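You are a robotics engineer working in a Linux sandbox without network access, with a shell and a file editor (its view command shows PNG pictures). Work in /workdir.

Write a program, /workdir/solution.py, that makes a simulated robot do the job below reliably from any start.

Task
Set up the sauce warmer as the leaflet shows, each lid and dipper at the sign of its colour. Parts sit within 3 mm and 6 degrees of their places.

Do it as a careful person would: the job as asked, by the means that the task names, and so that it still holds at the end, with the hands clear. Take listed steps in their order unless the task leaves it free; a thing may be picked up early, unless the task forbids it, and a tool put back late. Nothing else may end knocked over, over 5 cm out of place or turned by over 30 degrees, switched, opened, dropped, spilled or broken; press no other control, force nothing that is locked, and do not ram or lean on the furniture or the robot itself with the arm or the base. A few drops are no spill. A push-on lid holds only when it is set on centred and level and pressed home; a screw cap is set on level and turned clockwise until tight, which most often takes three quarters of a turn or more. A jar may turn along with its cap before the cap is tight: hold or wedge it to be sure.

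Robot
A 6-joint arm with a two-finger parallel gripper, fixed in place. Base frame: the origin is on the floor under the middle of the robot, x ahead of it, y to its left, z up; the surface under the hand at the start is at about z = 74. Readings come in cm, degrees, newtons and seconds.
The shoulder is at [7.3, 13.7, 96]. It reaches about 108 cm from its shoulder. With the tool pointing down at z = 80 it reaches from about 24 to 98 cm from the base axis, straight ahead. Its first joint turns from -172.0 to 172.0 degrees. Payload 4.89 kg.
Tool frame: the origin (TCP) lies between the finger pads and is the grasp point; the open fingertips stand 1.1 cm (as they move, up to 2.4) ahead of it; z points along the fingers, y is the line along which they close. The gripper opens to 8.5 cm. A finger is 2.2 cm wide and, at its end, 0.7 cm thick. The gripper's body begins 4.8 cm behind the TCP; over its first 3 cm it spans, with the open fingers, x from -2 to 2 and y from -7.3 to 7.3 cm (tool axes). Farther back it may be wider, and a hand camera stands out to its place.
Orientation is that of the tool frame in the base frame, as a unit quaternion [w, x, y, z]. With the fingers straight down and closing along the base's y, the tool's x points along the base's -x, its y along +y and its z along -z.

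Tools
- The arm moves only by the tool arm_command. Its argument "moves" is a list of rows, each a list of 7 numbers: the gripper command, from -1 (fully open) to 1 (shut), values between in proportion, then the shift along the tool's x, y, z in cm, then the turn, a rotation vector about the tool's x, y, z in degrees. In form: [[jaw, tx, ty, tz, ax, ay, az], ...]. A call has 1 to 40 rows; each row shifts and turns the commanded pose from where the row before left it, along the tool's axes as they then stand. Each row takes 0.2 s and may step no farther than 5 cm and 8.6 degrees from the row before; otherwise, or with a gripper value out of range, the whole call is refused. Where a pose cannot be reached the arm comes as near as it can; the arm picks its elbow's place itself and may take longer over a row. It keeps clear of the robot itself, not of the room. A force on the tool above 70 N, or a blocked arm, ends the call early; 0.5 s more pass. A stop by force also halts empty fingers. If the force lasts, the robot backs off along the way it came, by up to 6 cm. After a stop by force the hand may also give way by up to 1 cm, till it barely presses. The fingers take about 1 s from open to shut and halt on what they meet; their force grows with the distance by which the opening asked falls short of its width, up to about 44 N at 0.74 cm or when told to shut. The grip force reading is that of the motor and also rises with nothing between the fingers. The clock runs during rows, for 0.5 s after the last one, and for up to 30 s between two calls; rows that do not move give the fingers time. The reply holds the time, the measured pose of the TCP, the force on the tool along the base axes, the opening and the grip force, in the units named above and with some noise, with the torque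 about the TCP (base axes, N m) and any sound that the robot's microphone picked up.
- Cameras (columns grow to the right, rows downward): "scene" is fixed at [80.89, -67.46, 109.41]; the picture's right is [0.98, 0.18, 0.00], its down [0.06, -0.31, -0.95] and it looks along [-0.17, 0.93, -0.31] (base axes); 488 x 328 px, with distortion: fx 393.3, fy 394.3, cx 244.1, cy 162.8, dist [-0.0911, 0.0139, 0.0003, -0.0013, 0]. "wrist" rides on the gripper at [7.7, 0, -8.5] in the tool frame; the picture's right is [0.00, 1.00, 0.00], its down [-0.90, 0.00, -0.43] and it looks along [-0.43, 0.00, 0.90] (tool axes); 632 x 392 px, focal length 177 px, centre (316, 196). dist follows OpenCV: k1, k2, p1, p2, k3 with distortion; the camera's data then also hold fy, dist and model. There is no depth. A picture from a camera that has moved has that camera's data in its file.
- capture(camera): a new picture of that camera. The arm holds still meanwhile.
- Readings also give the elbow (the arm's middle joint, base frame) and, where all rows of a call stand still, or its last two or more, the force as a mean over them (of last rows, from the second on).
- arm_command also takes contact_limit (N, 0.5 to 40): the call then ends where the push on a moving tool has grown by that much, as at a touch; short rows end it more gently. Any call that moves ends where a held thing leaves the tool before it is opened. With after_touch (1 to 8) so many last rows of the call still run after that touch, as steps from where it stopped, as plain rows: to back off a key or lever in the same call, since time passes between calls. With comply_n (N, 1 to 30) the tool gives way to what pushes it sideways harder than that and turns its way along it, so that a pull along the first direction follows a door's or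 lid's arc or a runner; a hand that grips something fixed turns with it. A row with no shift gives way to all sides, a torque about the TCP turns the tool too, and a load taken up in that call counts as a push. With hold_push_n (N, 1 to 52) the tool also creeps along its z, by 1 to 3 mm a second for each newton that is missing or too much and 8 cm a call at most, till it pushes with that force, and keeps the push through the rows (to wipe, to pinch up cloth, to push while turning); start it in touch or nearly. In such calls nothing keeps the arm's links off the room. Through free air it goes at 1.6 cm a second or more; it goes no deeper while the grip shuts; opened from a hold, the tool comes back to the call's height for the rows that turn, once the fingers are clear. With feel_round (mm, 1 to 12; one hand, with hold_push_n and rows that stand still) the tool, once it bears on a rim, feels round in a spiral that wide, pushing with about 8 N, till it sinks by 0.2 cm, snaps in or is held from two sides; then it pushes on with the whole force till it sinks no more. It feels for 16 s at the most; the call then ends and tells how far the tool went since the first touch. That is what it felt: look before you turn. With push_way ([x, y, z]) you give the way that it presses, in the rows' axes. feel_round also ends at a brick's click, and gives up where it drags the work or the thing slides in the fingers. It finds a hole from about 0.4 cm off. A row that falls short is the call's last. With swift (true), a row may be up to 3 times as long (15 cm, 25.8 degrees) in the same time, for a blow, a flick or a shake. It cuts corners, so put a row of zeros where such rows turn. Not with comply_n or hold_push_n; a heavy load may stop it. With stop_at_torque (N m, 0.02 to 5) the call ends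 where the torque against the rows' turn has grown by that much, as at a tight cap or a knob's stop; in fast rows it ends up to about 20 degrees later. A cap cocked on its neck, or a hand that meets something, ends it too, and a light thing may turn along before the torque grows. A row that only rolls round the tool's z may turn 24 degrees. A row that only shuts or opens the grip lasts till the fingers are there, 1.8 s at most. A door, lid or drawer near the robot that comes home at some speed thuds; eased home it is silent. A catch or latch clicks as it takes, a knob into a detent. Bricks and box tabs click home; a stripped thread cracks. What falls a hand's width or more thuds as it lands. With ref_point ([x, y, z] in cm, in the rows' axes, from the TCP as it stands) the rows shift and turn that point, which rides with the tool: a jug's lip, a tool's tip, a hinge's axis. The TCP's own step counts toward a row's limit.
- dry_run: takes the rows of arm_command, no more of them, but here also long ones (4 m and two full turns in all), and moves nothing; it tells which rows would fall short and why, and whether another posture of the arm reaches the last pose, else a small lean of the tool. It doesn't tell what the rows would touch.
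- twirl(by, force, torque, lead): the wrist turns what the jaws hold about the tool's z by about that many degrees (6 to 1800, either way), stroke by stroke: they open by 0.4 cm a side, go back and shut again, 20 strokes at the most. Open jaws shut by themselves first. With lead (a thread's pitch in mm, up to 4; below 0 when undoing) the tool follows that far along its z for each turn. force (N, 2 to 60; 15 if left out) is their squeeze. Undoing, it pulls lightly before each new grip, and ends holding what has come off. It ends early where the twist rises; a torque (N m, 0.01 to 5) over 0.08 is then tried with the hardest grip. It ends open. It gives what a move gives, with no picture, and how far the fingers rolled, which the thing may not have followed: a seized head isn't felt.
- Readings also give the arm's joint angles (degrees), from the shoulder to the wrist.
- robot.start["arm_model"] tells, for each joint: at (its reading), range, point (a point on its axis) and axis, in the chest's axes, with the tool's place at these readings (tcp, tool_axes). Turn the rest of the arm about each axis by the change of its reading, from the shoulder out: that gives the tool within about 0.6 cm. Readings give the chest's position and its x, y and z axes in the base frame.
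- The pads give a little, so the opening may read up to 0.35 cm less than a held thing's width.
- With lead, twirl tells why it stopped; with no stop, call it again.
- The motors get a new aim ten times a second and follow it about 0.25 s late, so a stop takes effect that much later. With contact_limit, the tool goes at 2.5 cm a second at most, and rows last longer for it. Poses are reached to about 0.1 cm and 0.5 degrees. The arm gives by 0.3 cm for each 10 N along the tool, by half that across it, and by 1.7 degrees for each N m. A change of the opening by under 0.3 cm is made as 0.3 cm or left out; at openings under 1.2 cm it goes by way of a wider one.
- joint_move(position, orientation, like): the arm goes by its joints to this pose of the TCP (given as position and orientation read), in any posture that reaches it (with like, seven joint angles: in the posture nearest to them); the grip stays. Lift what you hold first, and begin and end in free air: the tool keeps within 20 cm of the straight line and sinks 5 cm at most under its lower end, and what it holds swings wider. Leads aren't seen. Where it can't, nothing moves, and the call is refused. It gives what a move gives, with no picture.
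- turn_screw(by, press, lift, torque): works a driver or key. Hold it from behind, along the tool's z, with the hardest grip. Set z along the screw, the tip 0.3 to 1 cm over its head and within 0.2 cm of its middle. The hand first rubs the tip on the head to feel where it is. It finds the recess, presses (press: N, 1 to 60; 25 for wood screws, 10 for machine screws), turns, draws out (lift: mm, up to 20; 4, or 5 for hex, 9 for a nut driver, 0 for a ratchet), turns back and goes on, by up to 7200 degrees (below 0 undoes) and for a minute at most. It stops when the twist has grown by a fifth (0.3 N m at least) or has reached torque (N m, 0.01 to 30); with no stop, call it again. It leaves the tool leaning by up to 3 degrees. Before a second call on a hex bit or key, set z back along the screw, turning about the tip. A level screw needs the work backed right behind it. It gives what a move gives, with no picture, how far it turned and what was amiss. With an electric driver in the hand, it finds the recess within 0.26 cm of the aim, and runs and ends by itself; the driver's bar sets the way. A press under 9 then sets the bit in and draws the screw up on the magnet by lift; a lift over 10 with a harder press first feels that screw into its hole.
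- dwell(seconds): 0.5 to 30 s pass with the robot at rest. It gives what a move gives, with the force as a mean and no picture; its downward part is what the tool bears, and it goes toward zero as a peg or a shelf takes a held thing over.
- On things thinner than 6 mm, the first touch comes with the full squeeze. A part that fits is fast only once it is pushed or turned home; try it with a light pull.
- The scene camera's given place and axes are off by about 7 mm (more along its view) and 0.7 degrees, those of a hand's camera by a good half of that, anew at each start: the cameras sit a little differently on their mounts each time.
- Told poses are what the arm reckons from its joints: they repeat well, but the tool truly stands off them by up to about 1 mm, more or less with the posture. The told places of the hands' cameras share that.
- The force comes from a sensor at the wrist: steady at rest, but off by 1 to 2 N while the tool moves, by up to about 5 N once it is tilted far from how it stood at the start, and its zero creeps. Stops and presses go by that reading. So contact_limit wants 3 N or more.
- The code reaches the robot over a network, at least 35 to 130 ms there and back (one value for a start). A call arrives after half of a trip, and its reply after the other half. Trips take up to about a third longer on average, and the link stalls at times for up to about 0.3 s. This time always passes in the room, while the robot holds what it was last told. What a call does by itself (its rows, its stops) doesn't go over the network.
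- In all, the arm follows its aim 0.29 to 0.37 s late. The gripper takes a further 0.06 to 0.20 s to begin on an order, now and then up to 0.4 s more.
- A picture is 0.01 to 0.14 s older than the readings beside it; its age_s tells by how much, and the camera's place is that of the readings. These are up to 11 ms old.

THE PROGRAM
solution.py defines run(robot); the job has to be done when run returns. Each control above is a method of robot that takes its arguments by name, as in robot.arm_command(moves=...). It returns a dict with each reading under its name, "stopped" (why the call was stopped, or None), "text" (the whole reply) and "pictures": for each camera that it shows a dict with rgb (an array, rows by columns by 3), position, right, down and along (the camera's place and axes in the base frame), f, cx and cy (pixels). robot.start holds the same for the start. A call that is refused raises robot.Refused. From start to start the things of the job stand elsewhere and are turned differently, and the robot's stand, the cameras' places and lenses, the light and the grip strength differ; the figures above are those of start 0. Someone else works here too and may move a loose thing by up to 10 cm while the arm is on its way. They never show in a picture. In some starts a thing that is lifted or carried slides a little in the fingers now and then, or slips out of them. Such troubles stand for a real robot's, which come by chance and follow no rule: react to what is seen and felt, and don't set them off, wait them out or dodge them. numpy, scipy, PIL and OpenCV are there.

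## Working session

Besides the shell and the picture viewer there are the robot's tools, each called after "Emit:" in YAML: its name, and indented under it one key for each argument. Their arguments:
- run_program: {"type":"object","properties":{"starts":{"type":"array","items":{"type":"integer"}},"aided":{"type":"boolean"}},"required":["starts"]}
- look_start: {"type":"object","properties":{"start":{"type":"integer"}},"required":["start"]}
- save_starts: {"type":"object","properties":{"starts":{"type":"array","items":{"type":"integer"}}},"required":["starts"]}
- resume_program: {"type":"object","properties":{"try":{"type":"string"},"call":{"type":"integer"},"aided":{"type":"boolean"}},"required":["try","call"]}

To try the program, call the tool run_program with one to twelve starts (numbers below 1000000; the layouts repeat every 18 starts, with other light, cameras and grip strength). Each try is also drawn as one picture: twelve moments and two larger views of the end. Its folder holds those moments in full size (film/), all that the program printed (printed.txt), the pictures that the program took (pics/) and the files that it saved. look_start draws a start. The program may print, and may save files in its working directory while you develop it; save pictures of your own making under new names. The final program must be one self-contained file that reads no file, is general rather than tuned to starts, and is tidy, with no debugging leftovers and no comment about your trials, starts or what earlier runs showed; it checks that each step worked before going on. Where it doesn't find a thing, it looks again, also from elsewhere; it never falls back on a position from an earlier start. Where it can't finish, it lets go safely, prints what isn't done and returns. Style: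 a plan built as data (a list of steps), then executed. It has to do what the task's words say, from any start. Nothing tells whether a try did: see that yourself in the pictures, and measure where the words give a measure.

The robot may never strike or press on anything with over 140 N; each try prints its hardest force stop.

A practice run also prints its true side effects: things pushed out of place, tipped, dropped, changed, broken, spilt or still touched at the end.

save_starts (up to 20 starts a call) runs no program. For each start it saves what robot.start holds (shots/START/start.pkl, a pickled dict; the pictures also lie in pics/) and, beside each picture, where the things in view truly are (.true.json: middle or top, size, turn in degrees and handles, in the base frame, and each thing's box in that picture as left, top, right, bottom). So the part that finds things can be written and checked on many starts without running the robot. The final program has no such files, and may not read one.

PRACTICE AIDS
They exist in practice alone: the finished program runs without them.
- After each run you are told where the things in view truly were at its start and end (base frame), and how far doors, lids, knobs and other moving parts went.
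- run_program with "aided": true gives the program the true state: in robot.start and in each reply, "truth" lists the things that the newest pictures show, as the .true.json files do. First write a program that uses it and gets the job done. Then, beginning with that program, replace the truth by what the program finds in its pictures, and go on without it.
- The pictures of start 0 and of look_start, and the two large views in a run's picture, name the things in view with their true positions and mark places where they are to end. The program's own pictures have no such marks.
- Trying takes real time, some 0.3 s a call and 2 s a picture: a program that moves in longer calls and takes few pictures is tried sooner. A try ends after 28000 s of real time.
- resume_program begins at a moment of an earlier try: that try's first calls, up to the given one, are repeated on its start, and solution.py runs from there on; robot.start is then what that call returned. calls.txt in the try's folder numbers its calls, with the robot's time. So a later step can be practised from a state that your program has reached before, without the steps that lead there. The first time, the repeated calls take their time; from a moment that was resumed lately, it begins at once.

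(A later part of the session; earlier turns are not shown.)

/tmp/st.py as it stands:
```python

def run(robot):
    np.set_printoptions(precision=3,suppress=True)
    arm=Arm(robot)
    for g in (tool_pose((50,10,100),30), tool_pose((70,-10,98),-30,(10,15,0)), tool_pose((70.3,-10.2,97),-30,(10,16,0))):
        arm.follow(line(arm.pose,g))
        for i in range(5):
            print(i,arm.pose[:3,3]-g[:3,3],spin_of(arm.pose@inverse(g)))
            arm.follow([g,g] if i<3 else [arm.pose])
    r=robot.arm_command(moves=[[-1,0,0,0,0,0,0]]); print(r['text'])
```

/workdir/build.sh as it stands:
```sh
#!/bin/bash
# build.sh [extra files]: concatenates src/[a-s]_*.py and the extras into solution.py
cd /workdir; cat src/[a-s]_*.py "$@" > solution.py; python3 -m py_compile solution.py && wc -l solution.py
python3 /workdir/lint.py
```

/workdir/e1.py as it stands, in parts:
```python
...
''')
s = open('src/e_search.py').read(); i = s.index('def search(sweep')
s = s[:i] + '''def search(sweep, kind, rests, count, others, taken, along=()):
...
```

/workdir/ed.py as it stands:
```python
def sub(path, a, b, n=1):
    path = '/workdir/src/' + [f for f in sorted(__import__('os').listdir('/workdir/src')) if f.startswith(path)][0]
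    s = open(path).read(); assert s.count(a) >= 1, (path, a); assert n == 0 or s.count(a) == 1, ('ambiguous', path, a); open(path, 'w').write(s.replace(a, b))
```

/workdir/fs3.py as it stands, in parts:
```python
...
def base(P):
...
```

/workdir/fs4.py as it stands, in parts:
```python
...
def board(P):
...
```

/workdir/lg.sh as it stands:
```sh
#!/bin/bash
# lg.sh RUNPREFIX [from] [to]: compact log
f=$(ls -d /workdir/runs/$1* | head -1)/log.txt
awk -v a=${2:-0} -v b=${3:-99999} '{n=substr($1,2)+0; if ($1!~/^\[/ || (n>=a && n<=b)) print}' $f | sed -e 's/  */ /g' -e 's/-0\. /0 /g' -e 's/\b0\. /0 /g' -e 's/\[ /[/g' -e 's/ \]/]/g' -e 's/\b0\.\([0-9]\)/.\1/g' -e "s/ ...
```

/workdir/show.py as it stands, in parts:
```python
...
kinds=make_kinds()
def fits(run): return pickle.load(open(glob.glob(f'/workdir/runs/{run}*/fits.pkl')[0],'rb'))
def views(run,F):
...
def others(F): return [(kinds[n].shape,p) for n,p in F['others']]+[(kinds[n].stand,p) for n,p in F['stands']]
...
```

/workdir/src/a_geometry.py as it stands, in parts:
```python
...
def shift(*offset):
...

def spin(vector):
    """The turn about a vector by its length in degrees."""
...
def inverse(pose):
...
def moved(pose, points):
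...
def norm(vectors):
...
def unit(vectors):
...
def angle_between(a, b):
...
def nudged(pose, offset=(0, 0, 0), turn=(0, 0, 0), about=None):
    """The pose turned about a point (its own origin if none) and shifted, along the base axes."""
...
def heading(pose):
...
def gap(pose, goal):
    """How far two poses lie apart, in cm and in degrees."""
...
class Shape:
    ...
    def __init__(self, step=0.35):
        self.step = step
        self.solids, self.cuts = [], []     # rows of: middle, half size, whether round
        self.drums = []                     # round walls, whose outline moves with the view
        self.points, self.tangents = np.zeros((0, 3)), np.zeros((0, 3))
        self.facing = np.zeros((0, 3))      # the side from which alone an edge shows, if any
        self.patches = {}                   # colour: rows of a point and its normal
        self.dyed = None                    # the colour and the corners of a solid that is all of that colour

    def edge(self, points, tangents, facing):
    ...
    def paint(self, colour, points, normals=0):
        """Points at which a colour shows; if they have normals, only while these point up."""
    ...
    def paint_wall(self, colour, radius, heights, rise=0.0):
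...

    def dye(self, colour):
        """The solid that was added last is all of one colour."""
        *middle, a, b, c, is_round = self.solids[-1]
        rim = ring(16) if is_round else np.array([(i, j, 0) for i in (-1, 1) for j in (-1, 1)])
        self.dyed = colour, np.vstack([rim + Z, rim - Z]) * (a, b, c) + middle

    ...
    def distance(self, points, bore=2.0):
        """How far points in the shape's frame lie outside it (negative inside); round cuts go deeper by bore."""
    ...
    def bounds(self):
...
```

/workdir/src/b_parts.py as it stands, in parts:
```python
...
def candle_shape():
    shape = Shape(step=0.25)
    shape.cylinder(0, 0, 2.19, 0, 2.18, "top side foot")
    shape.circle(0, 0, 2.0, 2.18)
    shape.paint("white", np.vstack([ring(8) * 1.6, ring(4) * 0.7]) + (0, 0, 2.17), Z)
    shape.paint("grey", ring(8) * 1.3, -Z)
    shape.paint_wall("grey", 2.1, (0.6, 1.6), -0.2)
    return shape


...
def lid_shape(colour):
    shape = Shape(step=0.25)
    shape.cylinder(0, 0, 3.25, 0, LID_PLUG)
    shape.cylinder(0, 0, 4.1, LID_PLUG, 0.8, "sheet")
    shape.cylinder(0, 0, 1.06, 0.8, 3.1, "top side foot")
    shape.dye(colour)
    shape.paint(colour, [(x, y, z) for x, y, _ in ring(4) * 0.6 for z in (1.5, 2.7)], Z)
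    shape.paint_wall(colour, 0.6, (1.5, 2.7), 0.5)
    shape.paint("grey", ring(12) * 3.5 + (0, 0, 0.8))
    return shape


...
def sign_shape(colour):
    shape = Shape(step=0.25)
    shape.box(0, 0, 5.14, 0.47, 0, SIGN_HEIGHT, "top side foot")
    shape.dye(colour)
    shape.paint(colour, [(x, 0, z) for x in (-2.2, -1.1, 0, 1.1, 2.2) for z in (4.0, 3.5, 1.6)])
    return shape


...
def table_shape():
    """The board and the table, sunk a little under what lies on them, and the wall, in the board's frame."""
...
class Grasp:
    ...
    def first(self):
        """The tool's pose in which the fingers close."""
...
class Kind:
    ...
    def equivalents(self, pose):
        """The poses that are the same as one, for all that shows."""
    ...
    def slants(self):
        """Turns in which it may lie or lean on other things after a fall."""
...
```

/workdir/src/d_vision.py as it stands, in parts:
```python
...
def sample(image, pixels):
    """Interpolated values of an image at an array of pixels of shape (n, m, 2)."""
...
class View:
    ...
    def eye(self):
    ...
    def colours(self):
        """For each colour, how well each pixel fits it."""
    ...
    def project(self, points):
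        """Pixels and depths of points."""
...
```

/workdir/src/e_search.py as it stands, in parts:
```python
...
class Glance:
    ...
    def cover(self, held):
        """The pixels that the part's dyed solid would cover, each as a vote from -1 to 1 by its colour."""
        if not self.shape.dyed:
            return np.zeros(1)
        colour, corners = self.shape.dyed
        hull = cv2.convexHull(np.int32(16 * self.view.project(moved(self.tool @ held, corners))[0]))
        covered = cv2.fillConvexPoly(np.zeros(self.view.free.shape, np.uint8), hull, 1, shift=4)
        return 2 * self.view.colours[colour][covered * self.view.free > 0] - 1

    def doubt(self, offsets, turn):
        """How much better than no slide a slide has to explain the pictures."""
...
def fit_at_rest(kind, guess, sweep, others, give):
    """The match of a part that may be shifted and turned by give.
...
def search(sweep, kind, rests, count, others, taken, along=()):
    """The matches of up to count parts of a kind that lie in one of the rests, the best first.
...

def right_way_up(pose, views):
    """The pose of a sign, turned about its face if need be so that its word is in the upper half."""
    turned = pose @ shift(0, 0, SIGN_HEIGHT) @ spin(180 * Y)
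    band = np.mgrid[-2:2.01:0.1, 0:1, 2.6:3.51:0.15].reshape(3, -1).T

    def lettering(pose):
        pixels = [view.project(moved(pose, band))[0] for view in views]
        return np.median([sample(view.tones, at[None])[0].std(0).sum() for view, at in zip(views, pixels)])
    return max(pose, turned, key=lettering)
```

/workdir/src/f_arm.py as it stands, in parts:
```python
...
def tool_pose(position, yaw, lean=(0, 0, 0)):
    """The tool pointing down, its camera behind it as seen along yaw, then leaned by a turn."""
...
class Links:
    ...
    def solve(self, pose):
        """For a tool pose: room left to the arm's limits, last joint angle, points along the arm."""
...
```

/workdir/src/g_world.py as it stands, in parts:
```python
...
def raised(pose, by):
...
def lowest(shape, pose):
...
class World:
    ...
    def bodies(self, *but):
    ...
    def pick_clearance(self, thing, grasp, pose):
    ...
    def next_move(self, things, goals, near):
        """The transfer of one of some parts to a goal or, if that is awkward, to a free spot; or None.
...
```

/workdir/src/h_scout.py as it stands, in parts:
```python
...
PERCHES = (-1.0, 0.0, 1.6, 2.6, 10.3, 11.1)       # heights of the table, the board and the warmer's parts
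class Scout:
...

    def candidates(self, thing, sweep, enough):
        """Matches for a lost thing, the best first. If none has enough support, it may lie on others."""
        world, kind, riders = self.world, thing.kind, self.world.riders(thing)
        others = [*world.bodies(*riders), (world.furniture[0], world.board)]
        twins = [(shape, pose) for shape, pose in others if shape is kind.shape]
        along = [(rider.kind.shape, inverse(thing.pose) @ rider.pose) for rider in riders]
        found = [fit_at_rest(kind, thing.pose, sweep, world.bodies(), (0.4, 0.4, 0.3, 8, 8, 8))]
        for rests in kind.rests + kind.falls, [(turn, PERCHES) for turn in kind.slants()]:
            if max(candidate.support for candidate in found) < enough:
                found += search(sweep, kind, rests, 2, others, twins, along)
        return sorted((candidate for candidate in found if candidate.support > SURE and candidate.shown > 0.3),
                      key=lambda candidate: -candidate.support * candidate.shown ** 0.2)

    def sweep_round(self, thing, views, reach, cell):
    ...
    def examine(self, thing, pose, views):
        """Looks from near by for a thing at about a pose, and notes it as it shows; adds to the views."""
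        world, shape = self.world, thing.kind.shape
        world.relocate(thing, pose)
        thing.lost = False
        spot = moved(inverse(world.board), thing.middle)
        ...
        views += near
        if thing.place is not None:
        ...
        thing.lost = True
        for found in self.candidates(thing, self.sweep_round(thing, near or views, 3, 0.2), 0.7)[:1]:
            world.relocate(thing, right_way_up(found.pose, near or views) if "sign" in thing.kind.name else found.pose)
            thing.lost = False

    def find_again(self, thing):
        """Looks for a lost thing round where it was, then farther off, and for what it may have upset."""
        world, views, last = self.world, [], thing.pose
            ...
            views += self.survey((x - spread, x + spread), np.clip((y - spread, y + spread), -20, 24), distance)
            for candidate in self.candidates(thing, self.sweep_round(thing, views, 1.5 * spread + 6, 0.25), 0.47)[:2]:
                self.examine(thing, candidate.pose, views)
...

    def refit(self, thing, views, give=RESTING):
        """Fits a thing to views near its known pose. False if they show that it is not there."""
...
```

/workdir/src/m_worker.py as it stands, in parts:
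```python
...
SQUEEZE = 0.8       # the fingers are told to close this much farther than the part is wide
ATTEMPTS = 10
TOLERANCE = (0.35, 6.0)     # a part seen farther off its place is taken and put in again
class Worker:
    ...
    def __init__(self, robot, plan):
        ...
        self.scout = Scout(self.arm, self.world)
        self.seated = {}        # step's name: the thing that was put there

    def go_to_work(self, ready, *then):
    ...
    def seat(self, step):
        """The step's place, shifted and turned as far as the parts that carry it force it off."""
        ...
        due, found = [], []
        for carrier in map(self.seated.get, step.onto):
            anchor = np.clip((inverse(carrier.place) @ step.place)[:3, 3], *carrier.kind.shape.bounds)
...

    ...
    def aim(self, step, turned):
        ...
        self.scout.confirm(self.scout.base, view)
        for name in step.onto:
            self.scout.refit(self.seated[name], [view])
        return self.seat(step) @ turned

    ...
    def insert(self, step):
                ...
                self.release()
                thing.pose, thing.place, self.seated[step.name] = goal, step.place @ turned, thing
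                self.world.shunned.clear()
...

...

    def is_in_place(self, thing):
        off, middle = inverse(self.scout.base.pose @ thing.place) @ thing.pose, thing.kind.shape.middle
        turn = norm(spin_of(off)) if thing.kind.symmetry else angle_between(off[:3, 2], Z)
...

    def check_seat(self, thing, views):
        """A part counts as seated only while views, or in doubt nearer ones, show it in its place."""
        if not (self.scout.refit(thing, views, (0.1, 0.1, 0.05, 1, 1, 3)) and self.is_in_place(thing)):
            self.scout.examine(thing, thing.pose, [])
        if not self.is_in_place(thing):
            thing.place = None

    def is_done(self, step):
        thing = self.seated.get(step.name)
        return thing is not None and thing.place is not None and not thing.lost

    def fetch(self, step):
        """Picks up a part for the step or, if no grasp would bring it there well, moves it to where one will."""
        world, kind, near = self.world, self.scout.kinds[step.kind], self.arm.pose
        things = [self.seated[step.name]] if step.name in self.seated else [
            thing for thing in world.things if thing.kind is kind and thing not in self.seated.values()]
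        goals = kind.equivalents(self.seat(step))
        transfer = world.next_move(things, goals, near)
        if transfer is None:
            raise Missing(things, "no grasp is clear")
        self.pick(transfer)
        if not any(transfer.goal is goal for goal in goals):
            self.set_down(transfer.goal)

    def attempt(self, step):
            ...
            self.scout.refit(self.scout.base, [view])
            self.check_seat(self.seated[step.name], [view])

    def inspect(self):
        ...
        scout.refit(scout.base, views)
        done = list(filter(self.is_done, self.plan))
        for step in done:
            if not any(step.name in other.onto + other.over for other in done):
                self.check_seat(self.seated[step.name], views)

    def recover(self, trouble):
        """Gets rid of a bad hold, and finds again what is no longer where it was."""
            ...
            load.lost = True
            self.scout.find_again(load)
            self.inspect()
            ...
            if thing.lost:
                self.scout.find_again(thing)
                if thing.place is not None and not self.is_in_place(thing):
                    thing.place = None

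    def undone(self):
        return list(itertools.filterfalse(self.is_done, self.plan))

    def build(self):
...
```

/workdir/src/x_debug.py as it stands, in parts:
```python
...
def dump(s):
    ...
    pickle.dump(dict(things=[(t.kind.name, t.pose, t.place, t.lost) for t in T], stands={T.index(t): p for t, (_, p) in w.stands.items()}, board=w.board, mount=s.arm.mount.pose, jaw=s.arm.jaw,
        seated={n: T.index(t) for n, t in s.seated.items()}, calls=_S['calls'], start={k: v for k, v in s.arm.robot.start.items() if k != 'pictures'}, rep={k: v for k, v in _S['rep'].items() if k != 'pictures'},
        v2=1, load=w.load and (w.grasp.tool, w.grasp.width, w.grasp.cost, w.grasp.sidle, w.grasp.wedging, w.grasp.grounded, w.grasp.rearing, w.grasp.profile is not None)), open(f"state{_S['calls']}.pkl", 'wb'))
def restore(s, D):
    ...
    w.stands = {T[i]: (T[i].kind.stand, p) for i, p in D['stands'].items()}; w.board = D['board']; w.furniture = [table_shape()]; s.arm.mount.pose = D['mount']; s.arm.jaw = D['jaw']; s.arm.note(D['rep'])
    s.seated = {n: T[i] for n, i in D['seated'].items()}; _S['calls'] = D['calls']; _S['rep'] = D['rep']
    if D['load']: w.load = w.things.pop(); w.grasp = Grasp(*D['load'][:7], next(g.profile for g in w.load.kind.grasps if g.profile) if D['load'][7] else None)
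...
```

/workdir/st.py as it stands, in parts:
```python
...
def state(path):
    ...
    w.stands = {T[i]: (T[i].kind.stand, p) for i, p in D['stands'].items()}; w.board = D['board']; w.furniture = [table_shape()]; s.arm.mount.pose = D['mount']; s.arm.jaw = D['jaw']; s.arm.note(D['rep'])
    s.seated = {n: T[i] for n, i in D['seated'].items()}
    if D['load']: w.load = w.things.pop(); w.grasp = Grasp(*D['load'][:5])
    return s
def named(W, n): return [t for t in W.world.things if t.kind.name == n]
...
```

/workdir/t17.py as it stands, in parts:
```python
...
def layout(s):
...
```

```bash
cd /workdir && python3 - <<'E'
from ed import sub
sub('a_', '''        self.dyed = None                    # the colour and the corners of a solid that is all of that colour
''', '''        self.dyed = None                    # a solid that is all of one colour: see dye()
''')
sub('a_', '''    def dye(self, colour):
        """The solid that was added last is all of one colour."""''', '''    def dye(self, colour, doubt=0.6):
        """The solid that was added last is all of a colour; a pixel of it without that colour casts so much doubt."""''')
sub('a_', "self.dyed = colour, np.vstack([rim + Z, rim - Z]) * (a, b, c) + middle", "self.dyed = colour, doubt, np.vstack([rim + Z, rim - Z]) * (a, b, c) + middle")
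sub('b_', '''    shape.dye(colour)
    shape.paint(colour, [(x, 0, z)''', '''    shape.dye(colour, doubt=2.0)
    shape.paint(colour, [(x, 0, z)''')
sub('d_', "each as a vote from -1 to 1 by its colour.", "each as a vote by its colour.")
sub('d_', "colour, corners = self.shape.dyed", "colour, doubt, corners = self.shape.dyed")
sub('d_', "return 2 * self.view.colours[colour][covered * self.view.free > 0] - 1", "return (1.4 + doubt) * self.view.colours[colour][covered * self.view.free > 0] - doubt")
E
./build.sh; ./lg.sh 038_start25 | grep -n "TROUBLE\|examine\|found again\|search" | head -60
```

```text
2016 solution.py
long lines: []
11:[81] TROUBLE the arm was stopped on its way: stopped in row 9: the held thing left the tool
12:[95] search candle 7 ['e0.75 c1.0 s1.3', 'e0.68 c1.0 s1.9'] 1s
13:[104] search candle 7 ['e0.77 c1.0 s1.0'] 2s
14:[104] examine candle True e0.77 c1.0 s1.0 [.21 -.05 .24] [-.8 5.4 -.2] | true [-9.08 -.06 1.49] tilt 0
15:[104] found again candle [1. 3.9 6.9] -> [.1 5.5 1.1] tilt 175
20:[133] TROUBLE the arm was stopped on its way: stopped in row 7: the held thing left the tool
21:[147] search candle 7 ['e0.77 c1.0 s2.2', 'e0.69 c1.0 s2.0'] 2s
22:[156] search candle 7 ['e0.69 c0.9 s1.6'] 1s
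23:[156] search candle 10 ['e0.69 c0.9 s1.6'] 7s
24:[156] examine candle True e0.69 c0.9 s1.6 [-.04 .02 .02] [-.3 .7 0] | true [0 .03 -.25] tilt 90
25:[156] found again candle [-4. -.8 6.6] -> [4.3 -4. 2.2] tilt 90
29:[179] TROUBLE not where it was: candle [4.5 -10.9 6.8]
30:[200] search candle 7 ['e0.72 c0.9 s1.7'] 1s
31:[200] search candle 10 ['e0.72 c0.9 s1.7'] 6s
32:[200] examine candle True e0.72 c0.9 s1.7 [-.04 .01 .03] [.5 -.5 0] | true [-.02 .03 -.22] tilt 90
33:[200] found again candle [4.3 -4. 2.2] -> [4.3 -4. 2.2] tilt 90
38:[226] search candle 7 ['e0.59 c1.0 s1.6'] 1s
39:[226] search candle 10 ['e0.59 c1.0 s1.6'] 7s
40:[226] examine candle True e0.55 c1.0 s2.6 [.14 -.05 -.08] [.1 .1 0] | true [.05 -.04 -.25] tilt 0
44:[236] TROUBLE the arm was stopped on its way: stopped in row 10: the held thing left the tool
45:[250] search candle 7 ['e0.76 c1.0 s0.8'] 2s
46:[259] search candle 7 ['e0.58 c1.0 s1.6'] 2s
47:[259] search candle 10 ['e0.58 c1.0 s1.6'] 7s
48:[259] examine candle True e0.58 c1.0 s1.6 [.05 .02 -.11] [-3.2 -1. .1] | true [.04 .03 -.29] tilt 0
49:[259] found again candle [-.1 5.4 5.5] -> [-8.2 -7.3 1.1] tilt 175
53:[282] TROUBLE not where it was: candle [-11.7 -7.8 8.7]
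54:[303] search candle 7 ['e0.61 c1.0 s1.6'] 2s
55:[303] search candle 10 ['e0.62 c1.0 s1.6'] 8s
56:[303] examine candle True e0.62 c1.0 s1.6 [.1 -.08 -.18] [-2.7 1.2 -105.2] | true [.07 .03 -.32] tilt 0
57:[303] found again candle [-8.2 -7.3 1.1] -> [-8.3 -7.3 1.2] tilt 174
62:[328] search candle 7 ['e0.66 c1.0 s1.7'] 1s
63:[328] search candle 10 ['e0.68 c1.0 s1.7'] 7s
64:[328] examine candle True e0.68 c1.0 s1.7 [-.02 -.42 .2] [-128.2 123.1 1.9] | true [.01 0 -.23] tilt 90
69:[354] search candle 7 ['e0.63 c1.0 s1.6'] 1s
70:[354] search candle 10 ['e0.62 c1.0 s1.6'] 5s
71:[354] examine candle True e0.60 c1.0 s1.6 [.01 -.1 -.06] [172.2 30.1 -5.9] | true [.08 -.01 -.28] tilt 0
74:[358] TROUBLE not where it was: candle [-6.4 -10.7 8.7]
75:[379] search candle 7 ['e0.63 c1.0 s1.6'] 1s
76:[379] search candle 10 ['e0.63 c1.0 s1.6', 'e0.34 c1.0 s1.0'] 7s
77:[379] examine candle True e0.62 c1.0 s1.6 [.12 -.08 -.23] [-4.1 .4 -164.6] | true [.08 -.02 -.28] tilt 0
78:[379] found again candle [-3. -10.1 1.1] -> [-3. -10.1 1.1] tilt 173Traceback (most recent call last):
  File "<stdin>", line 12, in <module>
  File "/workdir/ed.py", line 3, in sub
    s = open(path).read(); assert s.count(a) >= 1, (path, a); assert n == 0 or s.count(a) == 1, ('ambiguous', path, a); open(path, 'w').write(s.replace(a, b))
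                                  ^^^^^^^^^^^^^^^
AssertionError: ('/workdir/src/d_vision.py', 'each as a vote from -1 to 1 by its colour.')
```

```bash
cd /workdir && python3 - <<'E'
from ed import sub
sub('e_', "each as a vote from -1 to 1 by its colour.", "each as a vote by its colour.")
sub('e_', "colour, corners = self.shape.dyed", "colour, doubt, corners = self.shape.dyed")
sub('e_', "return 2 * self.view.colours[colour][covered * self.view.free > 0] - 1", "return (1.4 + doubt) * self.view.colours[colour][covered * self.view.free > 0] - doubt")
E
./build.sh; python3 t44.py 038_start25 104 156 226 259 303 328 354 379
```

```text
2016 solution.py
long lines: []
```

View /workdir/v/a.png

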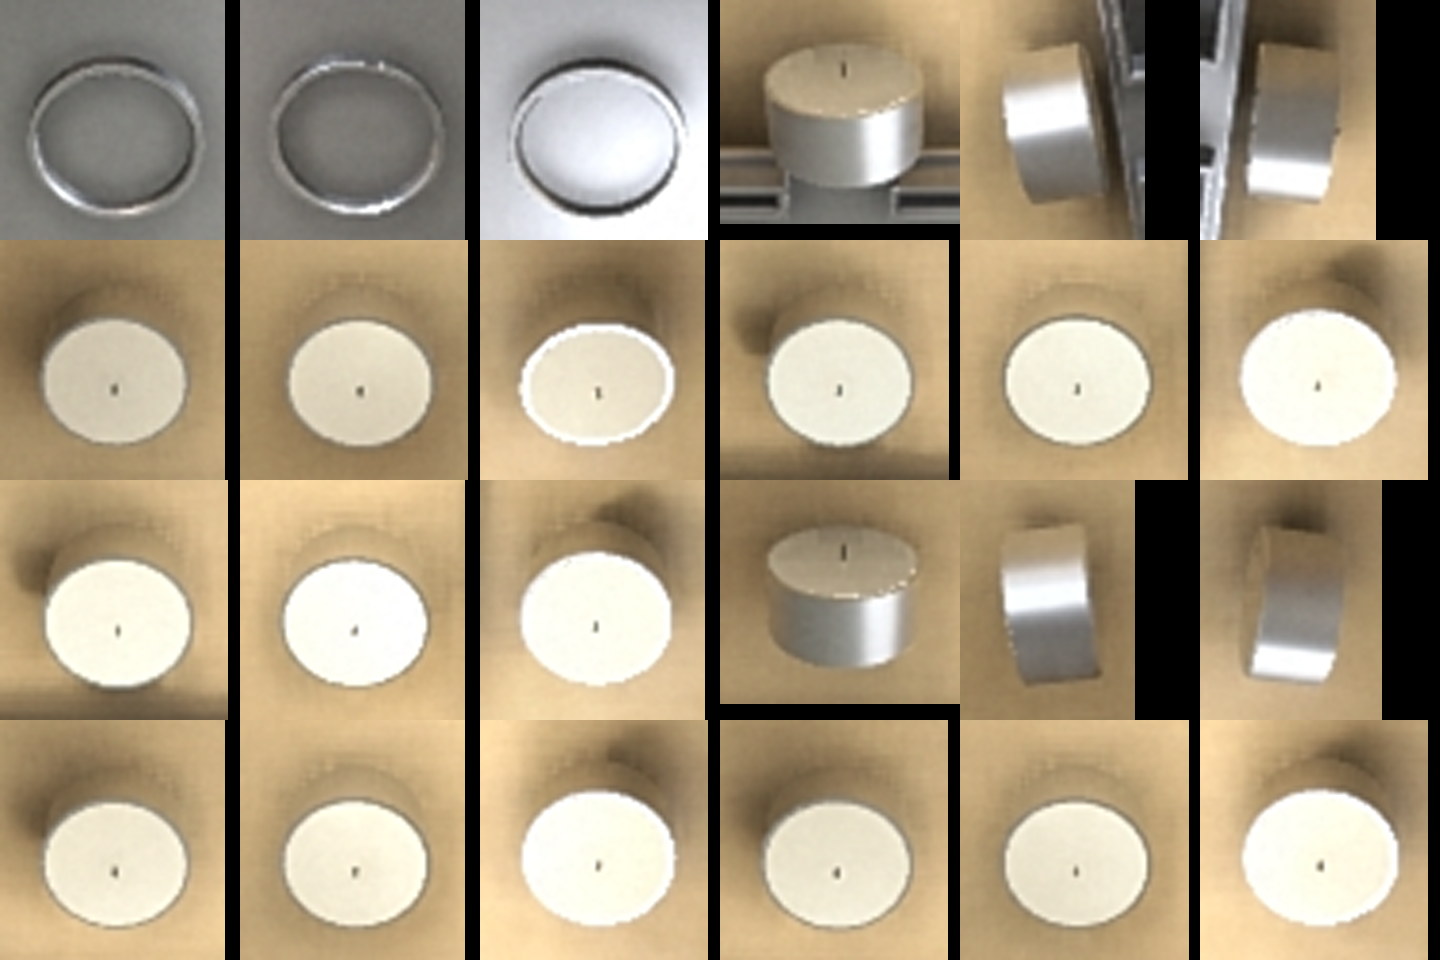

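```bash
cd /workdir && python3 - <<'E'
from ed import sub
sub('a_', '''        self.dyed = None                    # a solid that is all of one colour: see dye()
''', '''        self.dyed = None                    # a solid that is all of one colour: see dye()
        self.mark = None                    # points round a word or a wick, and the side from which it shows
''')
sub('b_', '''    shape.paint_wall("grey", 2.1, (0.6, 1.6), -0.2)
''', '''    shape.paint_wall("grey", 2.1, (0.6, 1.6), -0.2)
    shape.mark = np.mgrid[-0.5:0.51:0.1, -0.5:0.51:0.1, 2.3:2.4].reshape(3, -1).T, Z
''')
sub('b_', '''for z in (4.0, 3.5, 1.6)])
''', '''for z in (4.0, 3.5, 1.6)])
    shape.mark = np.mgrid[-2:2.01:0.1, 0:1, 2.6:3.51:0.15].reshape(3, -1).T, 0 * X
''')
s=open('src/e_search.py').read(); i=s.index('def right_way_up')
s=s[:i]+'''def right_way_up(shape, pose, views):
    """The pose of a part, turned over if need be so that it has its mark where the views show one."""
    if not shape.mark:
        return pose
    points, facing = shape.mark

    def contrast(pose):
        at, way = moved(pose, points), pose[:3, :3] @ facing
        seen = [sample(view.tones, view.project(at)[0][None])[0].std(0).sum() for view in views
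                if unit(view.eye - at.mean(0)) @ way >= 0.3 * norm(way)]
        return np.median(seen) if seen else PLAIN
    return max(pose, pose @ nudged(shift(shape.middle), turn=180 * Y) @ shift(-shape.middle), key=contrast)
'''
open('src/e_search.py','w').write(s)
sub('e_','def right_way_up','PLAIN = 0.12        # a face without a mark has less contrast than this\n\n\ndef right_way_up')
sub('h_','''right_way_up(found.pose, near or views) if "sign" in thing.kind.name else found.pose)''','''right_way_up(shape, found.pose, near or views))''')
E
cat > t49.py <<'E'
from show import *
for run in sys.argv[1:]:
  for F in fits(run):
    if F['tag']=='exam' and F['kind']=='candle':
        V=views(run,F)[-3:]; sh=kinds['candle'].shape; pts,f=sh.mark; out=[]
        for pose in (F['pose'],F['pose']@nudged(shift(sh.middle),turn=180*Y)@shift(-sh.middle)):
            at,way=moved(pose,pts),pose[:3,:3]@f
            out.append([(round(float(sample(v.tones,v.project(at)[0][None])[0].std(0).sum()),2),round(float(unit(v.eye-at.mean(0))@way),2)) for v in V if unit(v.eye-at.mean(0))@way>0])
        print(F['views'][-1][0],round(angle_between(F['pose'][:3,2],Z)),round(angle_between(right_way_up(sh,F['pose'],V)[:3,2],Z)),out)
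E
python3 t49.py 038_start25; cat t16.py; python3 t16.py runs/038_start29/state332.pkl
```

```text
104 175 175 [[], [(0.02, 0.86), (0.03, 0.9), (0.05, 0.8)]]
156 90 90 [[(0.22, 0.45)], [(0.2, 0.07)]]
200 90 90 [[(0.29, 0.44)], [(0.19, 0.06), (0.25, 0.01)]]
226 0 0 [[(0.19, 0.86), (0.19, 0.85), (0.17, 0.76)], []]
259 175 5 [[], [(0.15, 0.81), (0.15, 0.82), (0.13, 0.89)]]
303 174 6 [[], [(0.13, 0.81), (0.14, 0.82), (0.14, 0.89)]]
328 90 90 [[(0.24, 0.45)], [(0.05, 0.02), (0.07, 0.13)]]
354 173 7 [[], [(0.19, 0.8), (0.17, 0.82), (0.13, 0.9)]]
379 173 7 [[], [(0.17, 0.8), (0.14, 0.82), (0.18, 0.89)]]
from st import *
import time
def describe(W,T,name):
    w=W.world; g=T.grasp; a,b=T.source@g.tool,T.goal@g.tool; up=T.thing.kind.entry+.5
    cam=moved(inverse(W.scout.base.pose),moved(b,CAMERA_IN_TOOL[:3,3]))-moved(inverse(W.scout.base.pose),b[:3,3])
    return f"{name:14s} cost {T.cost:.1f} w{g.width} lean {angle_between(a[:3,2],-Z):.0f}/{angle_between(b[:3,2],-Z):.0f} clr {w.pick_clearance(T.thing,g,T.source):.1f}/{w.place_clearance(T.thing,g,T.goal):.1f} hid {w.hidden(T.thing,raised(T.goal,up),g):.2f} cam {cam[:2].round()}"
def simulate(W,verbose=True):
    w=W.world; near=W.arm.pose; bad=[]
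    for step in W.plan:
        if W.is_done(step): continue
        for k in range(4):
            t0=time.time(); kind=W.scout.kinds[step.kind]; things=[W.seated[step.name]] if step.name in W.seated else [t for t in w.things if t.kind is kind and t not in W.seated.values()]; goals=kind.equivalents(W.seat(step))
            T=w.next_move(things,goals,near); direct=T and any(T.goal is g for g in goals)
            if T is None: print(step.name,'NO GRASP'); return
            t1=time.time(); d=describe(W,T,step.name+('' if direct else '*')); g=T.grasp; far=way_in(T.source,g)[0]
            r1=next(w.routes(near,far,g.opening,w.obstacles()),None); w.things.remove(T.thing); w.load,w.grasp=T.thing,g
            s,e=way_out(kind.shape,T.source,g)[-1],raised(T.goal@g.tool,kind.entry*bool(direct)+2); r2=next(w.routes(s,e,g.width,w.obstacles(),w.carried),None)
            low=[moved(p@w.carried[1],kind.shape.outline)[:,2].min()-75 for p in r2] if r2 else [0]
            if verbose or T.cost>4 or not(r1 and r2) or not direct: print(d,'route',r1 and len(r1),r2 and len(r2),f'h {np.median(low):.0f}/{max(low):.0f} {t1-t0:.1f}s {time.time()-t1:.1f}s')
            w.load=None; w.things.append(T.thing); T.thing.pose=T.goal; near=T.goal@g.tool@shift(0,0,-6)
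            if direct: T.thing.place=inverse(W.scout.base.pose)@T.goal; W.seated[step.name]=T.thing; break
if __name__=='__main__':
    for a in sys.argv[1:]: simulate(state(a))
green dipper NO GRASP
```

```bash
cd /workdir && sed -i 's/PLAIN = 0.12 /PLAIN = 0.08 /' src/e_search.py && cat > t50.py <<'E'
from st import *
W=state(sys.argv[1]); w=W.world; t=named(W,sys.argv[2])[0]; B=inverse(w.board)
print('pose in board',(B@t.pose)[:3,3],'z axis',(B@t.pose)[:3,2],'y axis',(B@t.pose)[:3,1],'robot',(B@np.eye(4))[:3,3],'base',(B@W.scout.base.pose)[:3,3])
lf=named(W,'leaflet')[0]; print('leaflet',(B@lf.pose)[:3,3],heading(B@lf.pose))
R=[]
for g in t.kind.grasps:
    tool=t.pose@g.tool; lean=angle_between(tool[:3,2],-Z)
    if lean<70:
        room=w.links.solve(tool)[0]; R.append((w.pick_clearance(t,g,t.pose),room,lean,g.width))
R=np.array(R); print(len(R)); print(R[np.argsort(-R[:,0])[:8]])
E
python3 t50.py runs/038_start29/state332.pkl "green dipper"; ./lg.sh 038_start29 315 | head -20;  ls runs/038_start29/
```

```text
pose in board [ 7.86 18.16  0.97] z axis [-0.86  0.49 -0.14] y axis [-0.5  -0.73  0.47] robot [-28.93 -47.65 -75.14] base [0.01 6.53 0.  ]
leaflet [-6.52 24.85 -0.74] -15.633876020956142
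120
[[-0.23 12.92 21.74  3.6 ]
 [-0.23 12.92 21.74  3.6 ]
 [-0.34 17.71  6.87  3.6 ]
 [-0.34 17.71  6.87  3.6 ]
 [-0.46 12.26 28.55  3.6 ]
 [-0.46 12.26 28.55  3.6 ]
 [-0.49 17.85 18.53  3.6 ]
 [-0.49 17.85 18.53  3.6 ]]
[315] hold w1.61 e0.55 c1.0 s0.3 [0 0 0.] [0 0 0.] | true [.09 -.21 .77] tilt 3
[320] home True [.07 .08 .19] stopped
[323] refit green dipper False e0.16 c0.0 s0.3 [0 0 0.] [0 0 0.]
[332] search green dipper 20 ['e0.63 c1.0 s1.8', 'e0.45 c1.0 s1.6'] 12s
[332] search green dipper 66 ['e0.64 c1.0 s1.7', 'e0.54 c1.0 s1.6'] 144s
[332] examine green dipper True e0.63 c1.0 s1.8 [1.84 8.4 -8.73] [-118.2 66. 117.] | true [-.01 -.03 .1] tilt 97 inbase [1.8 14.96 .3]
[332] SITS green dipper False [1.85 8.43 -8.73] [-118.2 66. 117.] | true [-.01 -.03 .1] tilt 97 inbase [1.8 14.96 .3]
[332] TROUBLE no grasp is clear [2.1 13.4 24.6]
[353] search green dipper 20 ['e0.63 c1.0 s1.9'] 8s
[353] search green dipper 66 ['e0.63 c1.0 s2.0', 'e0.50 c1.0 s2.0'] 112s
[353] examine green dipper True e0.63 c1.0 s2.0 [-.04 .02 0] [-.9 -1.1 -.2] | true [-.01 -.02 -.02] tilt 97
[353] found again green dipper [1.8 21.5 0] -> [1.8 21.5 .2] tilt 97
[353] TROUBLE no grasp is clear [3.9 21.8 16.]
[374] search green dipper 20 ['e0.63 c1.0 s2.0'] 8s
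[374] search green dipper 66 ['e0.63 c1.0 s2.0', 'e0.49 c1.0 s1.9'] 107s
[374] examine green dipper True e0.63 c1.0 s2.0 [-.03 .06 -.01] [-.7 -.7 1.1] | true [-.01 -.02 0] tilt 97
[374] found again green dipper [1.8 21.5 .2] -> [1.8 21.5 .1] tilt 97
[374] TROUBLE no grasp is clear [4. 21.9 15.9]
[395] search green dipper 20 ['e0.61 c1.0 s1.9'] 7s
[395] search green dipper 66 ['e0.61 c1.0 s1.9', 'e0.49 c1.0 s2.0'] 121s
calls.txt
film
film.png
fits.pkl
log.txt
pics
printed.txt
solution.py
state114.pkl
state134.pkl
state155.pkl
state177.pkl
state194.pkl
state211.pkl
state228.pkl
state245.pkl
state262.pkl
state283.pkl
state300.pkl
state332.pkl
state353.pkl
state374.pkl
state395.pkl
state416.pkl
state437.pkl
state458.pkl
state479.pkl
state500.pkl
state51.pkl
state72.pkl
state91.pkl
```

```bash
cd /workdir && cp -r src src_bak_039pre && python3 - <<'E'
from ed import sub
# E: seats
sub('h_', '''    def candidates(self, thing, sweep, enough):
        """Matches for a lost thing, the best first. If none has enough support, it may lie on others."""''',
'''    def candidates(self, thing, sweep, seats=()):
        """Matches for a lost thing, the best first. If none is good, it may lean or lie on others."""''')
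sub('h_', '''        found = [fit_at_rest(kind, thing.pose, sweep, world.bodies(), (0.4, 0.4, 0.3, 8, 8, 8))]
        for rests in kind.rests + kind.falls, [(turn, PERCHES) for turn in kind.slants()]:
            if max(candidate.support for candidate in found) < enough:
                found += search(sweep, kind, rests, 2, others, twins, along)
''', '''        found = [fit_at_rest(kind, guess, sweep, world.bodies(), (0.4, 0.4, 0.3, 8, 8, 8))
                 for guess in (thing.pose, *seats)]
        for rests, good in (kind.rests + kind.falls, 0.7), ([(turn, PERCHES) for turn in kind.slants()], 0.52):
            if max(candidate.support for candidate in found) < good:
                found += search(sweep, kind, rests, 2, others, twins, along)
''')
sub('h_', "self.sweep_round(thing, near or views, 3, 0.2), 0.7)[:1]", "self.sweep_round(thing, near or views, 3, 0.2))[:1]")
sub('h_', '''    def find_again(self, thing):
        """Looks for a lost thing round where it was, then farther off, and for what it may have upset."""''',
'''    def find_again(self, thing, seats):
        """Looks for a lost thing in some seats and round where it was, and for what it may have upset."""''')
sub('h_', "1.5 * spread + 6, 0.25), 0.47)[:2]", "1.5 * spread + 6, 0.25), seats)[:2]")
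sub('m_', "ATTEMPTS = 10", "ATTEMPTS = 16")
sub('m_', '''        self.seated = {}        # step's name: the thing that was put there
''', '''
    def part_at(self, step):
        """The thing that sits at a step's place, or None."""
        return next((thing for thing in self.world.things
                     if thing.place is not None and not thing.lost and gap(thing.place, step.place)[0] < 0.01), None)

    def carriers(self, step):
        return [self.part_at(other) for other in self.plan if other.name in step.onto and self.part_at(other)]

    def undone(self):
        return list(itertools.filterfalse(self.part_at, self.plan))
''')
sub('m_', "for carrier in map(self.seated.get, step.onto):", "for carrier in self.carriers(step):")
sub('m_', '''        for name in step.onto:
            self.scout.refit(self.seated[name], [view])
''', '''        for carrier in self.carriers(step):
            self.scout.refit(carrier, [view])
''')
sub('m_', "thing.pose, thing.place, self.seated[step.name] = goal, step.place @ turned, thing", "thing.pose, thing.place = goal, step.place @ turned")
sub('m_', '''    def is_in_place(self, thing):
        off, middle = inverse(self.scout.base.pose @ thing.place) @ thing.pose, thing.kind.shape.middle''',
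'''    def is_at(self, thing, place):
        off, middle = inverse(self.scout.base.pose @ place) @ thing.pose, thing.kind.shape.middle''')
sub('m_', "and self.is_in_place(thing)):", "and self.is_at(thing, thing.place)):")
sub('m_', '''        if not self.is_in_place(thing):
            thing.place = None

    def is_done(self, step):
        thing = self.seated.get(step.name)
        return thing is not None and thing.place is not None and not thing.lost
''', '''        if not self.is_at(thing, thing.place):
            thing.place = None
''')
sub('m_', '''        """Picks up a part for the step or, if no grasp would bring it there well, moves it to where one will."""
        world, kind, near = self.world, self.scout.kinds[step.kind], self.arm.pose
        things = [self.seated[step.name]] if step.name in self.seated else [
            thing for thing in world.things if thing.kind is kind and thing not in self.seated.values()]
        goals = kind.equivalents(self.seat(step))
        transfer = world.next_move(things, goals, near)
''', '''        """Picks up a part for the step or, if no grasp would bring it there well, moves it to where one will.

        A part that lies loose on the warmer or against it would be in the way of others, so it goes first.
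        """
        world, kind, base = self.world, self.scout.kinds[step.kind], self.scout.base
        things = [thing for thing in world.things if thing.kind is kind and thing.place is None]
        nearest = min(things, key=lambda thing: gap(thing.pose, self.seat(step))[0])
        if (abs(moved(inverse(base.pose), nearest.middle)) < base.kind.shape.bounds[1] + 2)[:2].all():
            things = [nearest]
        goals = kind.equivalents(self.seat(step))
        transfer = world.next_move(things, goals, self.arm.pose)
''')
sub('m_', "self.check_seat(self.seated[step.name], [view])", "self.check_seat(self.part_at(step), [view])")
sub('m_', "done = list(filter(self.is_done, self.plan))", "done = list(filter(self.part_at, self.plan))")
sub('m_', "self.check_seat(self.seated[step.name], views)", "self.check_seat(self.part_at(step), views)")
sub('m_', '''    def recover(self, trouble):''', '''    def find(self, thing):
        """Finds a lost thing again. It may have stayed in a seat that is meant for it, or fallen into one."""
        places = [step.place for step in self.undone() if step.kind == thing.kind.name]
        self.scout.find_again(thing, [self.scout.base.pose @ place for place in places])
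        thing.place = next((turned for place in places for turned in thing.kind.equivalents(place)
                            if self.is_at(thing, turned)), None)

    def recover(self, trouble):''')
sub('m_', "self.scout.find_again(load)", "self.find(load)")
sub('m_', '''                self.scout.find_again(thing)
                if thing.place is not None and not self.is_in_place(thing):
                    thing.place = None

    def undone(self):
        return list(itertools.filterfalse(self.is_done, self.plan))
''', '''                self.find(thing)
''')
# debug
sub('x_', "seated={n: T.index(t) for n, t in s.seated.items()}, ", "")
sub('x_', "s.seated = {n: T[i] for n, i in D['seated'].items()}; ", "")
s=open('st.py').read().replace("    s.seated = {n: T[i] for n, i in D['seated'].items()}\n",""); open('st.py','w').write(s)
s=open('t16.py').read().replace("W.is_done(step)","W.part_at(step)").replace("[W.seated[step.name]] if step.name in W.seated else [t for t in w.things if t.kind is kind and t not in W.seated.values()]","[t for t in w.things if t.kind is kind and t.place is None]").replace(" W.seated[step.name]=T.thing;","").replace("T.thing.place=inverse(W.scout.base.pose)@T.goal;","T.thing.place=step.place@inverse(W.seat(step))@T.goal;"); open('t16.py','w').write(s)
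E
./build.sh; cat t17.py; grep -n "seated" src/* | head
```

```text
2037 solution.py
long lines: []
from t16 import *
def layout(s):
    start=pickle.load(open(f'shots/{s}/start.pkl','rb')); W=Worker(Fake(start),make_plan()); w=W.world
    B,P,m=pickle.load(open(f'sv/cal{s}.pkl','rb')); P=shift(P[:3,3])@spin(heading(P)*Z); B[2,3]=P[2,3]; w.board=B; w.furniture=[table_shape()]; W.scout.base=Thing(W.scout.kinds['base'],P); w.things=[W.scout.base]
    for n,p in pickle.load(open(f'sv/found{s}.pkl','rb')):
        if n=='base': continue
        t=Thing(W.scout.kinds[n],p); w.things.append(t)
        if t.kind.stand: w.stands[t]=t.kind.stand,p
    return W
if __name__=='__main__':
    for s in map(int,sys.argv[1:]): print('==',s,flush=True); simulate(layout(s),False)
src/m_worker.py:200:        """A part counts as seated only while views, or in doubt nearer ones, show it in its place."""
```

```bash
cd /workdir && cat > t51.py <<'E'
# t51.py KINDWORD N layouts...: share of random landing poses near the carry path for which next_move finds nothing
from t17 import *
import random
def advance(W,upto):
    w=W.world
    for step in W.plan:
        things=[t for t in w.things if t.kind.name==step.kind and t.place is None]
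        if step is upto: return things[0]
        things[0].pose=W.seat(step); things[0].place=step.place
def landing(W,t,step,rng):
    w=W.world; sh=t.kind.shape; a,b=t.middle,moved(W.seat(step),sh.middle); others=w.bodies(t)
    for _ in range(200):
        p=a+(b-a)*rng.uniform(.3,1)+rng.normal(0,4,3); turns=list(t.kind.tumbles)+([0*X] if t.kind.symmetry==0 else []); turn=turns[rng.integers(len(turns))]
        pose=spin(rng.uniform(0,360)*Z)@spin(turn); pose=shift((p-moved(pose,sh.middle))*(1,1,0))@pose; pose=raised(pose,w.board[2,3]-2-lowest(sh,pose))
        def hit(pose): return any(body.distance(moved(inverse(at)@pose,sh.outline),0).min()<-.02 for body,at in others+[(table_shape(),w.board)] if norm(moved(at,body.middle)-pose[:3,3])<body.radius+20)
        for k in range(0,50):
            if not hit(raised(pose,.1*k+1)): break
        z=lowest(sh,raised(pose,.1*k+1))-w.board[2,3]
        if z<.15 or 1.7<z<1.95: return raised(pose,.1*k+1)
if __name__=='__main__':
  word,N=sys.argv[1],int(sys.argv[2]); out=[]
  for s in map(int,sys.argv[3:]):
    rng=np.random.default_rng(s)
    for i in range(N):
        W=layout(s); steps=[x for x in W.plan if word in x.kind]; step=steps[rng.integers(len(steps))]; t=advance(W,step); w=W.world
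        t.pose=landing(W,t,step,rng); t0=time.time(); goals=t.kind.equivalents(W.seat(step)); near=tool_pose(t.middle+25*Z,heading(w.board)+90); line_=f"{s}.{i} {moved(inverse(w.board),t.middle).round(1)} t{angle_between(t.pose[:3,2],Z):.0f}:"
        for k in range(4):
            T=w.next_move([t],goals,near)
            if T is None: line_+=' STUCK'; break
            line_+=f" w{T.grasp.width} c{T.cost:.1f} t{angle_between(T.goal[:3,2],Z):.0f};"
            if any(T.goal is g for g in goals): break
            t.pose=raised(T.goal,w.board[2,3]-lowest(t.kind.shape,T.goal)); near=T.goal@T.grasp.tool
        else: line_+=' LOOP'
        out.append(line_); 
        if 'STUCK' in line_ or 'LOOP' in line_ or time.time()-t0>40: print(line_,f'{time.time()-t0:.0f}s',flush=True)
  print(word,len(out),'stuck',sum('STUCK' in l or 'LOOP' in l for l in out),'moves',np.mean([l.count(';') for l in out]).round(1))
E
(for k in dipper sign candle; do timeout 500 python3 t51.py $k 4 2 4 6 7 10; done > v/s1.txt 2>&1 &) ; for k in lid pot panel; do timeout 180 python3 t51.py $k 4 2 4 6 7 10; done > v/s2.txt 2>&1; cat v/s2.txt v/s1.txt
```

```text
2.0 [18.4 -4.5  1.5] t180: STUCK 4s
2.1 [17.8 -0.6  1.5] t180: STUCK 4s
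2.2 [12.7 -6.9  1.5] t180: STUCK 4s
2.3 [24.7 -1.2  1.5] t180: STUCK 3s
4.0 [18.9 -1.3  1.4] t180: STUCK 3s
4.1 [40.1 -7.1  1.5] t180: STUCK 3s
4.2 [27.6 -7.2  3.3] t180: STUCK 4s
4.3 [0.  8.2 3.4] t180: STUCK 4s
6.0 [12.  12.4  3.4] t180: STUCK 3s
6.1 [19.4 10.7  1.4] t180: STUCK 3s
6.2 [0.1 4.9 3.4] t180: STUCK 3s
6.3 [7.2 2.9 3.3] t180: STUCK 4s
7.1 [22.4  5.5  1.5] t180: STUCK 4s
7.2 [6.6 8.  3.3] t180: STUCK 5s
7.3 [26.3  0.8  1.5] t0: STUCK 10s
10.0 [26.9 -1.7  3.7] t141: STUCK 3s
10.1 [4.3 1.2 3.3] t180: STUCK 4s
10.2 [15.2 14.   3.8] t141: STUCK 3s
10.3 [-3.1  5.   3.4] t180: STUCK 3s
lid 20 stuck 19 moves 0.0
2.0 [-11.4 -14.    2.5] t180: w7.16 c4.2 t97; w7.16 c3.0 t97; w8.3 c2.7 t0; w8.3 c0.0 t0; 46s
4.0 [-4.4  6.2  2.5] t0: STUCK 11s
4.3 [-6.8  4.6  2.5] t0: STUCK 13s
6.2 [-5.3  5.9  2.5] t0: STUCK 10s
2.0 [18.6 10.2  2. ] t90: STUCK 3s
2.2 [19.   8.5  2. ] t90: STUCK 2s
2.3 [14.5  7.7  2. ] t90: STUCK 4s
4.0 [19.3 13.9  2. ] t90: STUCK 6s
4.1 [19.9  2.1  2. ] t90: STUCK 7s
6.2 [-1.   6.9  2. ] t90: STUCK 5s
7.0 [16.1 13.5  2. ] t90: STUCK 6s
7.1 [18.9 13.6  2. ] t90: STUCK 4s
7.2 [-5.6 11.3  2. ] t90: STUCK 6s
7.3 [19.5  4.8  2. ] t90: STUCK 6s
10.0 [17.4 14.9  2. ] t90: STUCK 2s
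10.1 [13.5 15.4  2. ] t90: STUCK 3s
10.2 [-8.3 -1.8  2.1] t90: STUCK 2s
10.3 [17.   6.3  2. ] t90: STUCK 3s
panel 20 stuck 14 moves 0.3
2.0 [14.3  9.8  1.7] t91: w3.6 c1.8 t91; w3.6 c4.0 t0; w1.2 c0.2 t0; 59s
2.2 [-6.  13.8  2.9] t101: STUCK 76s
2.3 [11.7 17.6  1.2] t96: w3.6 c2.5 t96; w3.6 c4.9 t0; w1.2 c0.2 t0; 42s
4.0 [18.3 17.3  1.1] t99: STUCK 66s
```

```bash
cd /workdir && cat v/s1.txt; ps aux | grep t51 | head -3
```

```text
2.0 [14.3  9.8  1.7] t91: w3.6 c1.8 t91; w3.6 c4.0 t0; w1.2 c0.2 t0; 59s
2.2 [-6.  13.8  2.9] t101: STUCK 76s
2.3 [11.7 17.6  1.2] t96: w3.6 c2.5 t96; w3.6 c4.9 t0; w1.2 c0.2 t0; 42s
4.0 [18.3 17.3  1.1] t99: STUCK 66s
4.2 [15.4 12.6  3.6] t88: STUCK 85s
4.3 [11.8 16.5  3.4] t91: w3.6 c3.8 t91; w3.6 c3.9 t0; w1.2 c0.2 t0; 55s
2.0 [15.5 -5.6  0.2] t90: w5.2 c4.5 t90; w5.2 c5.4 t0; 74s
2.1 [ 14.  -10.7   0.2] t90: w5.2 c6.9 t0; 41s
agent     9578  0.0  0.0   7696  3168 ?        S    17:15   0:00 timeout 500 python3 t51.py sign 4 2 4 6 7 10
agent     9592  0.0  0.0   4320  2592 ?        S    17:17   0:00 grep t51
```

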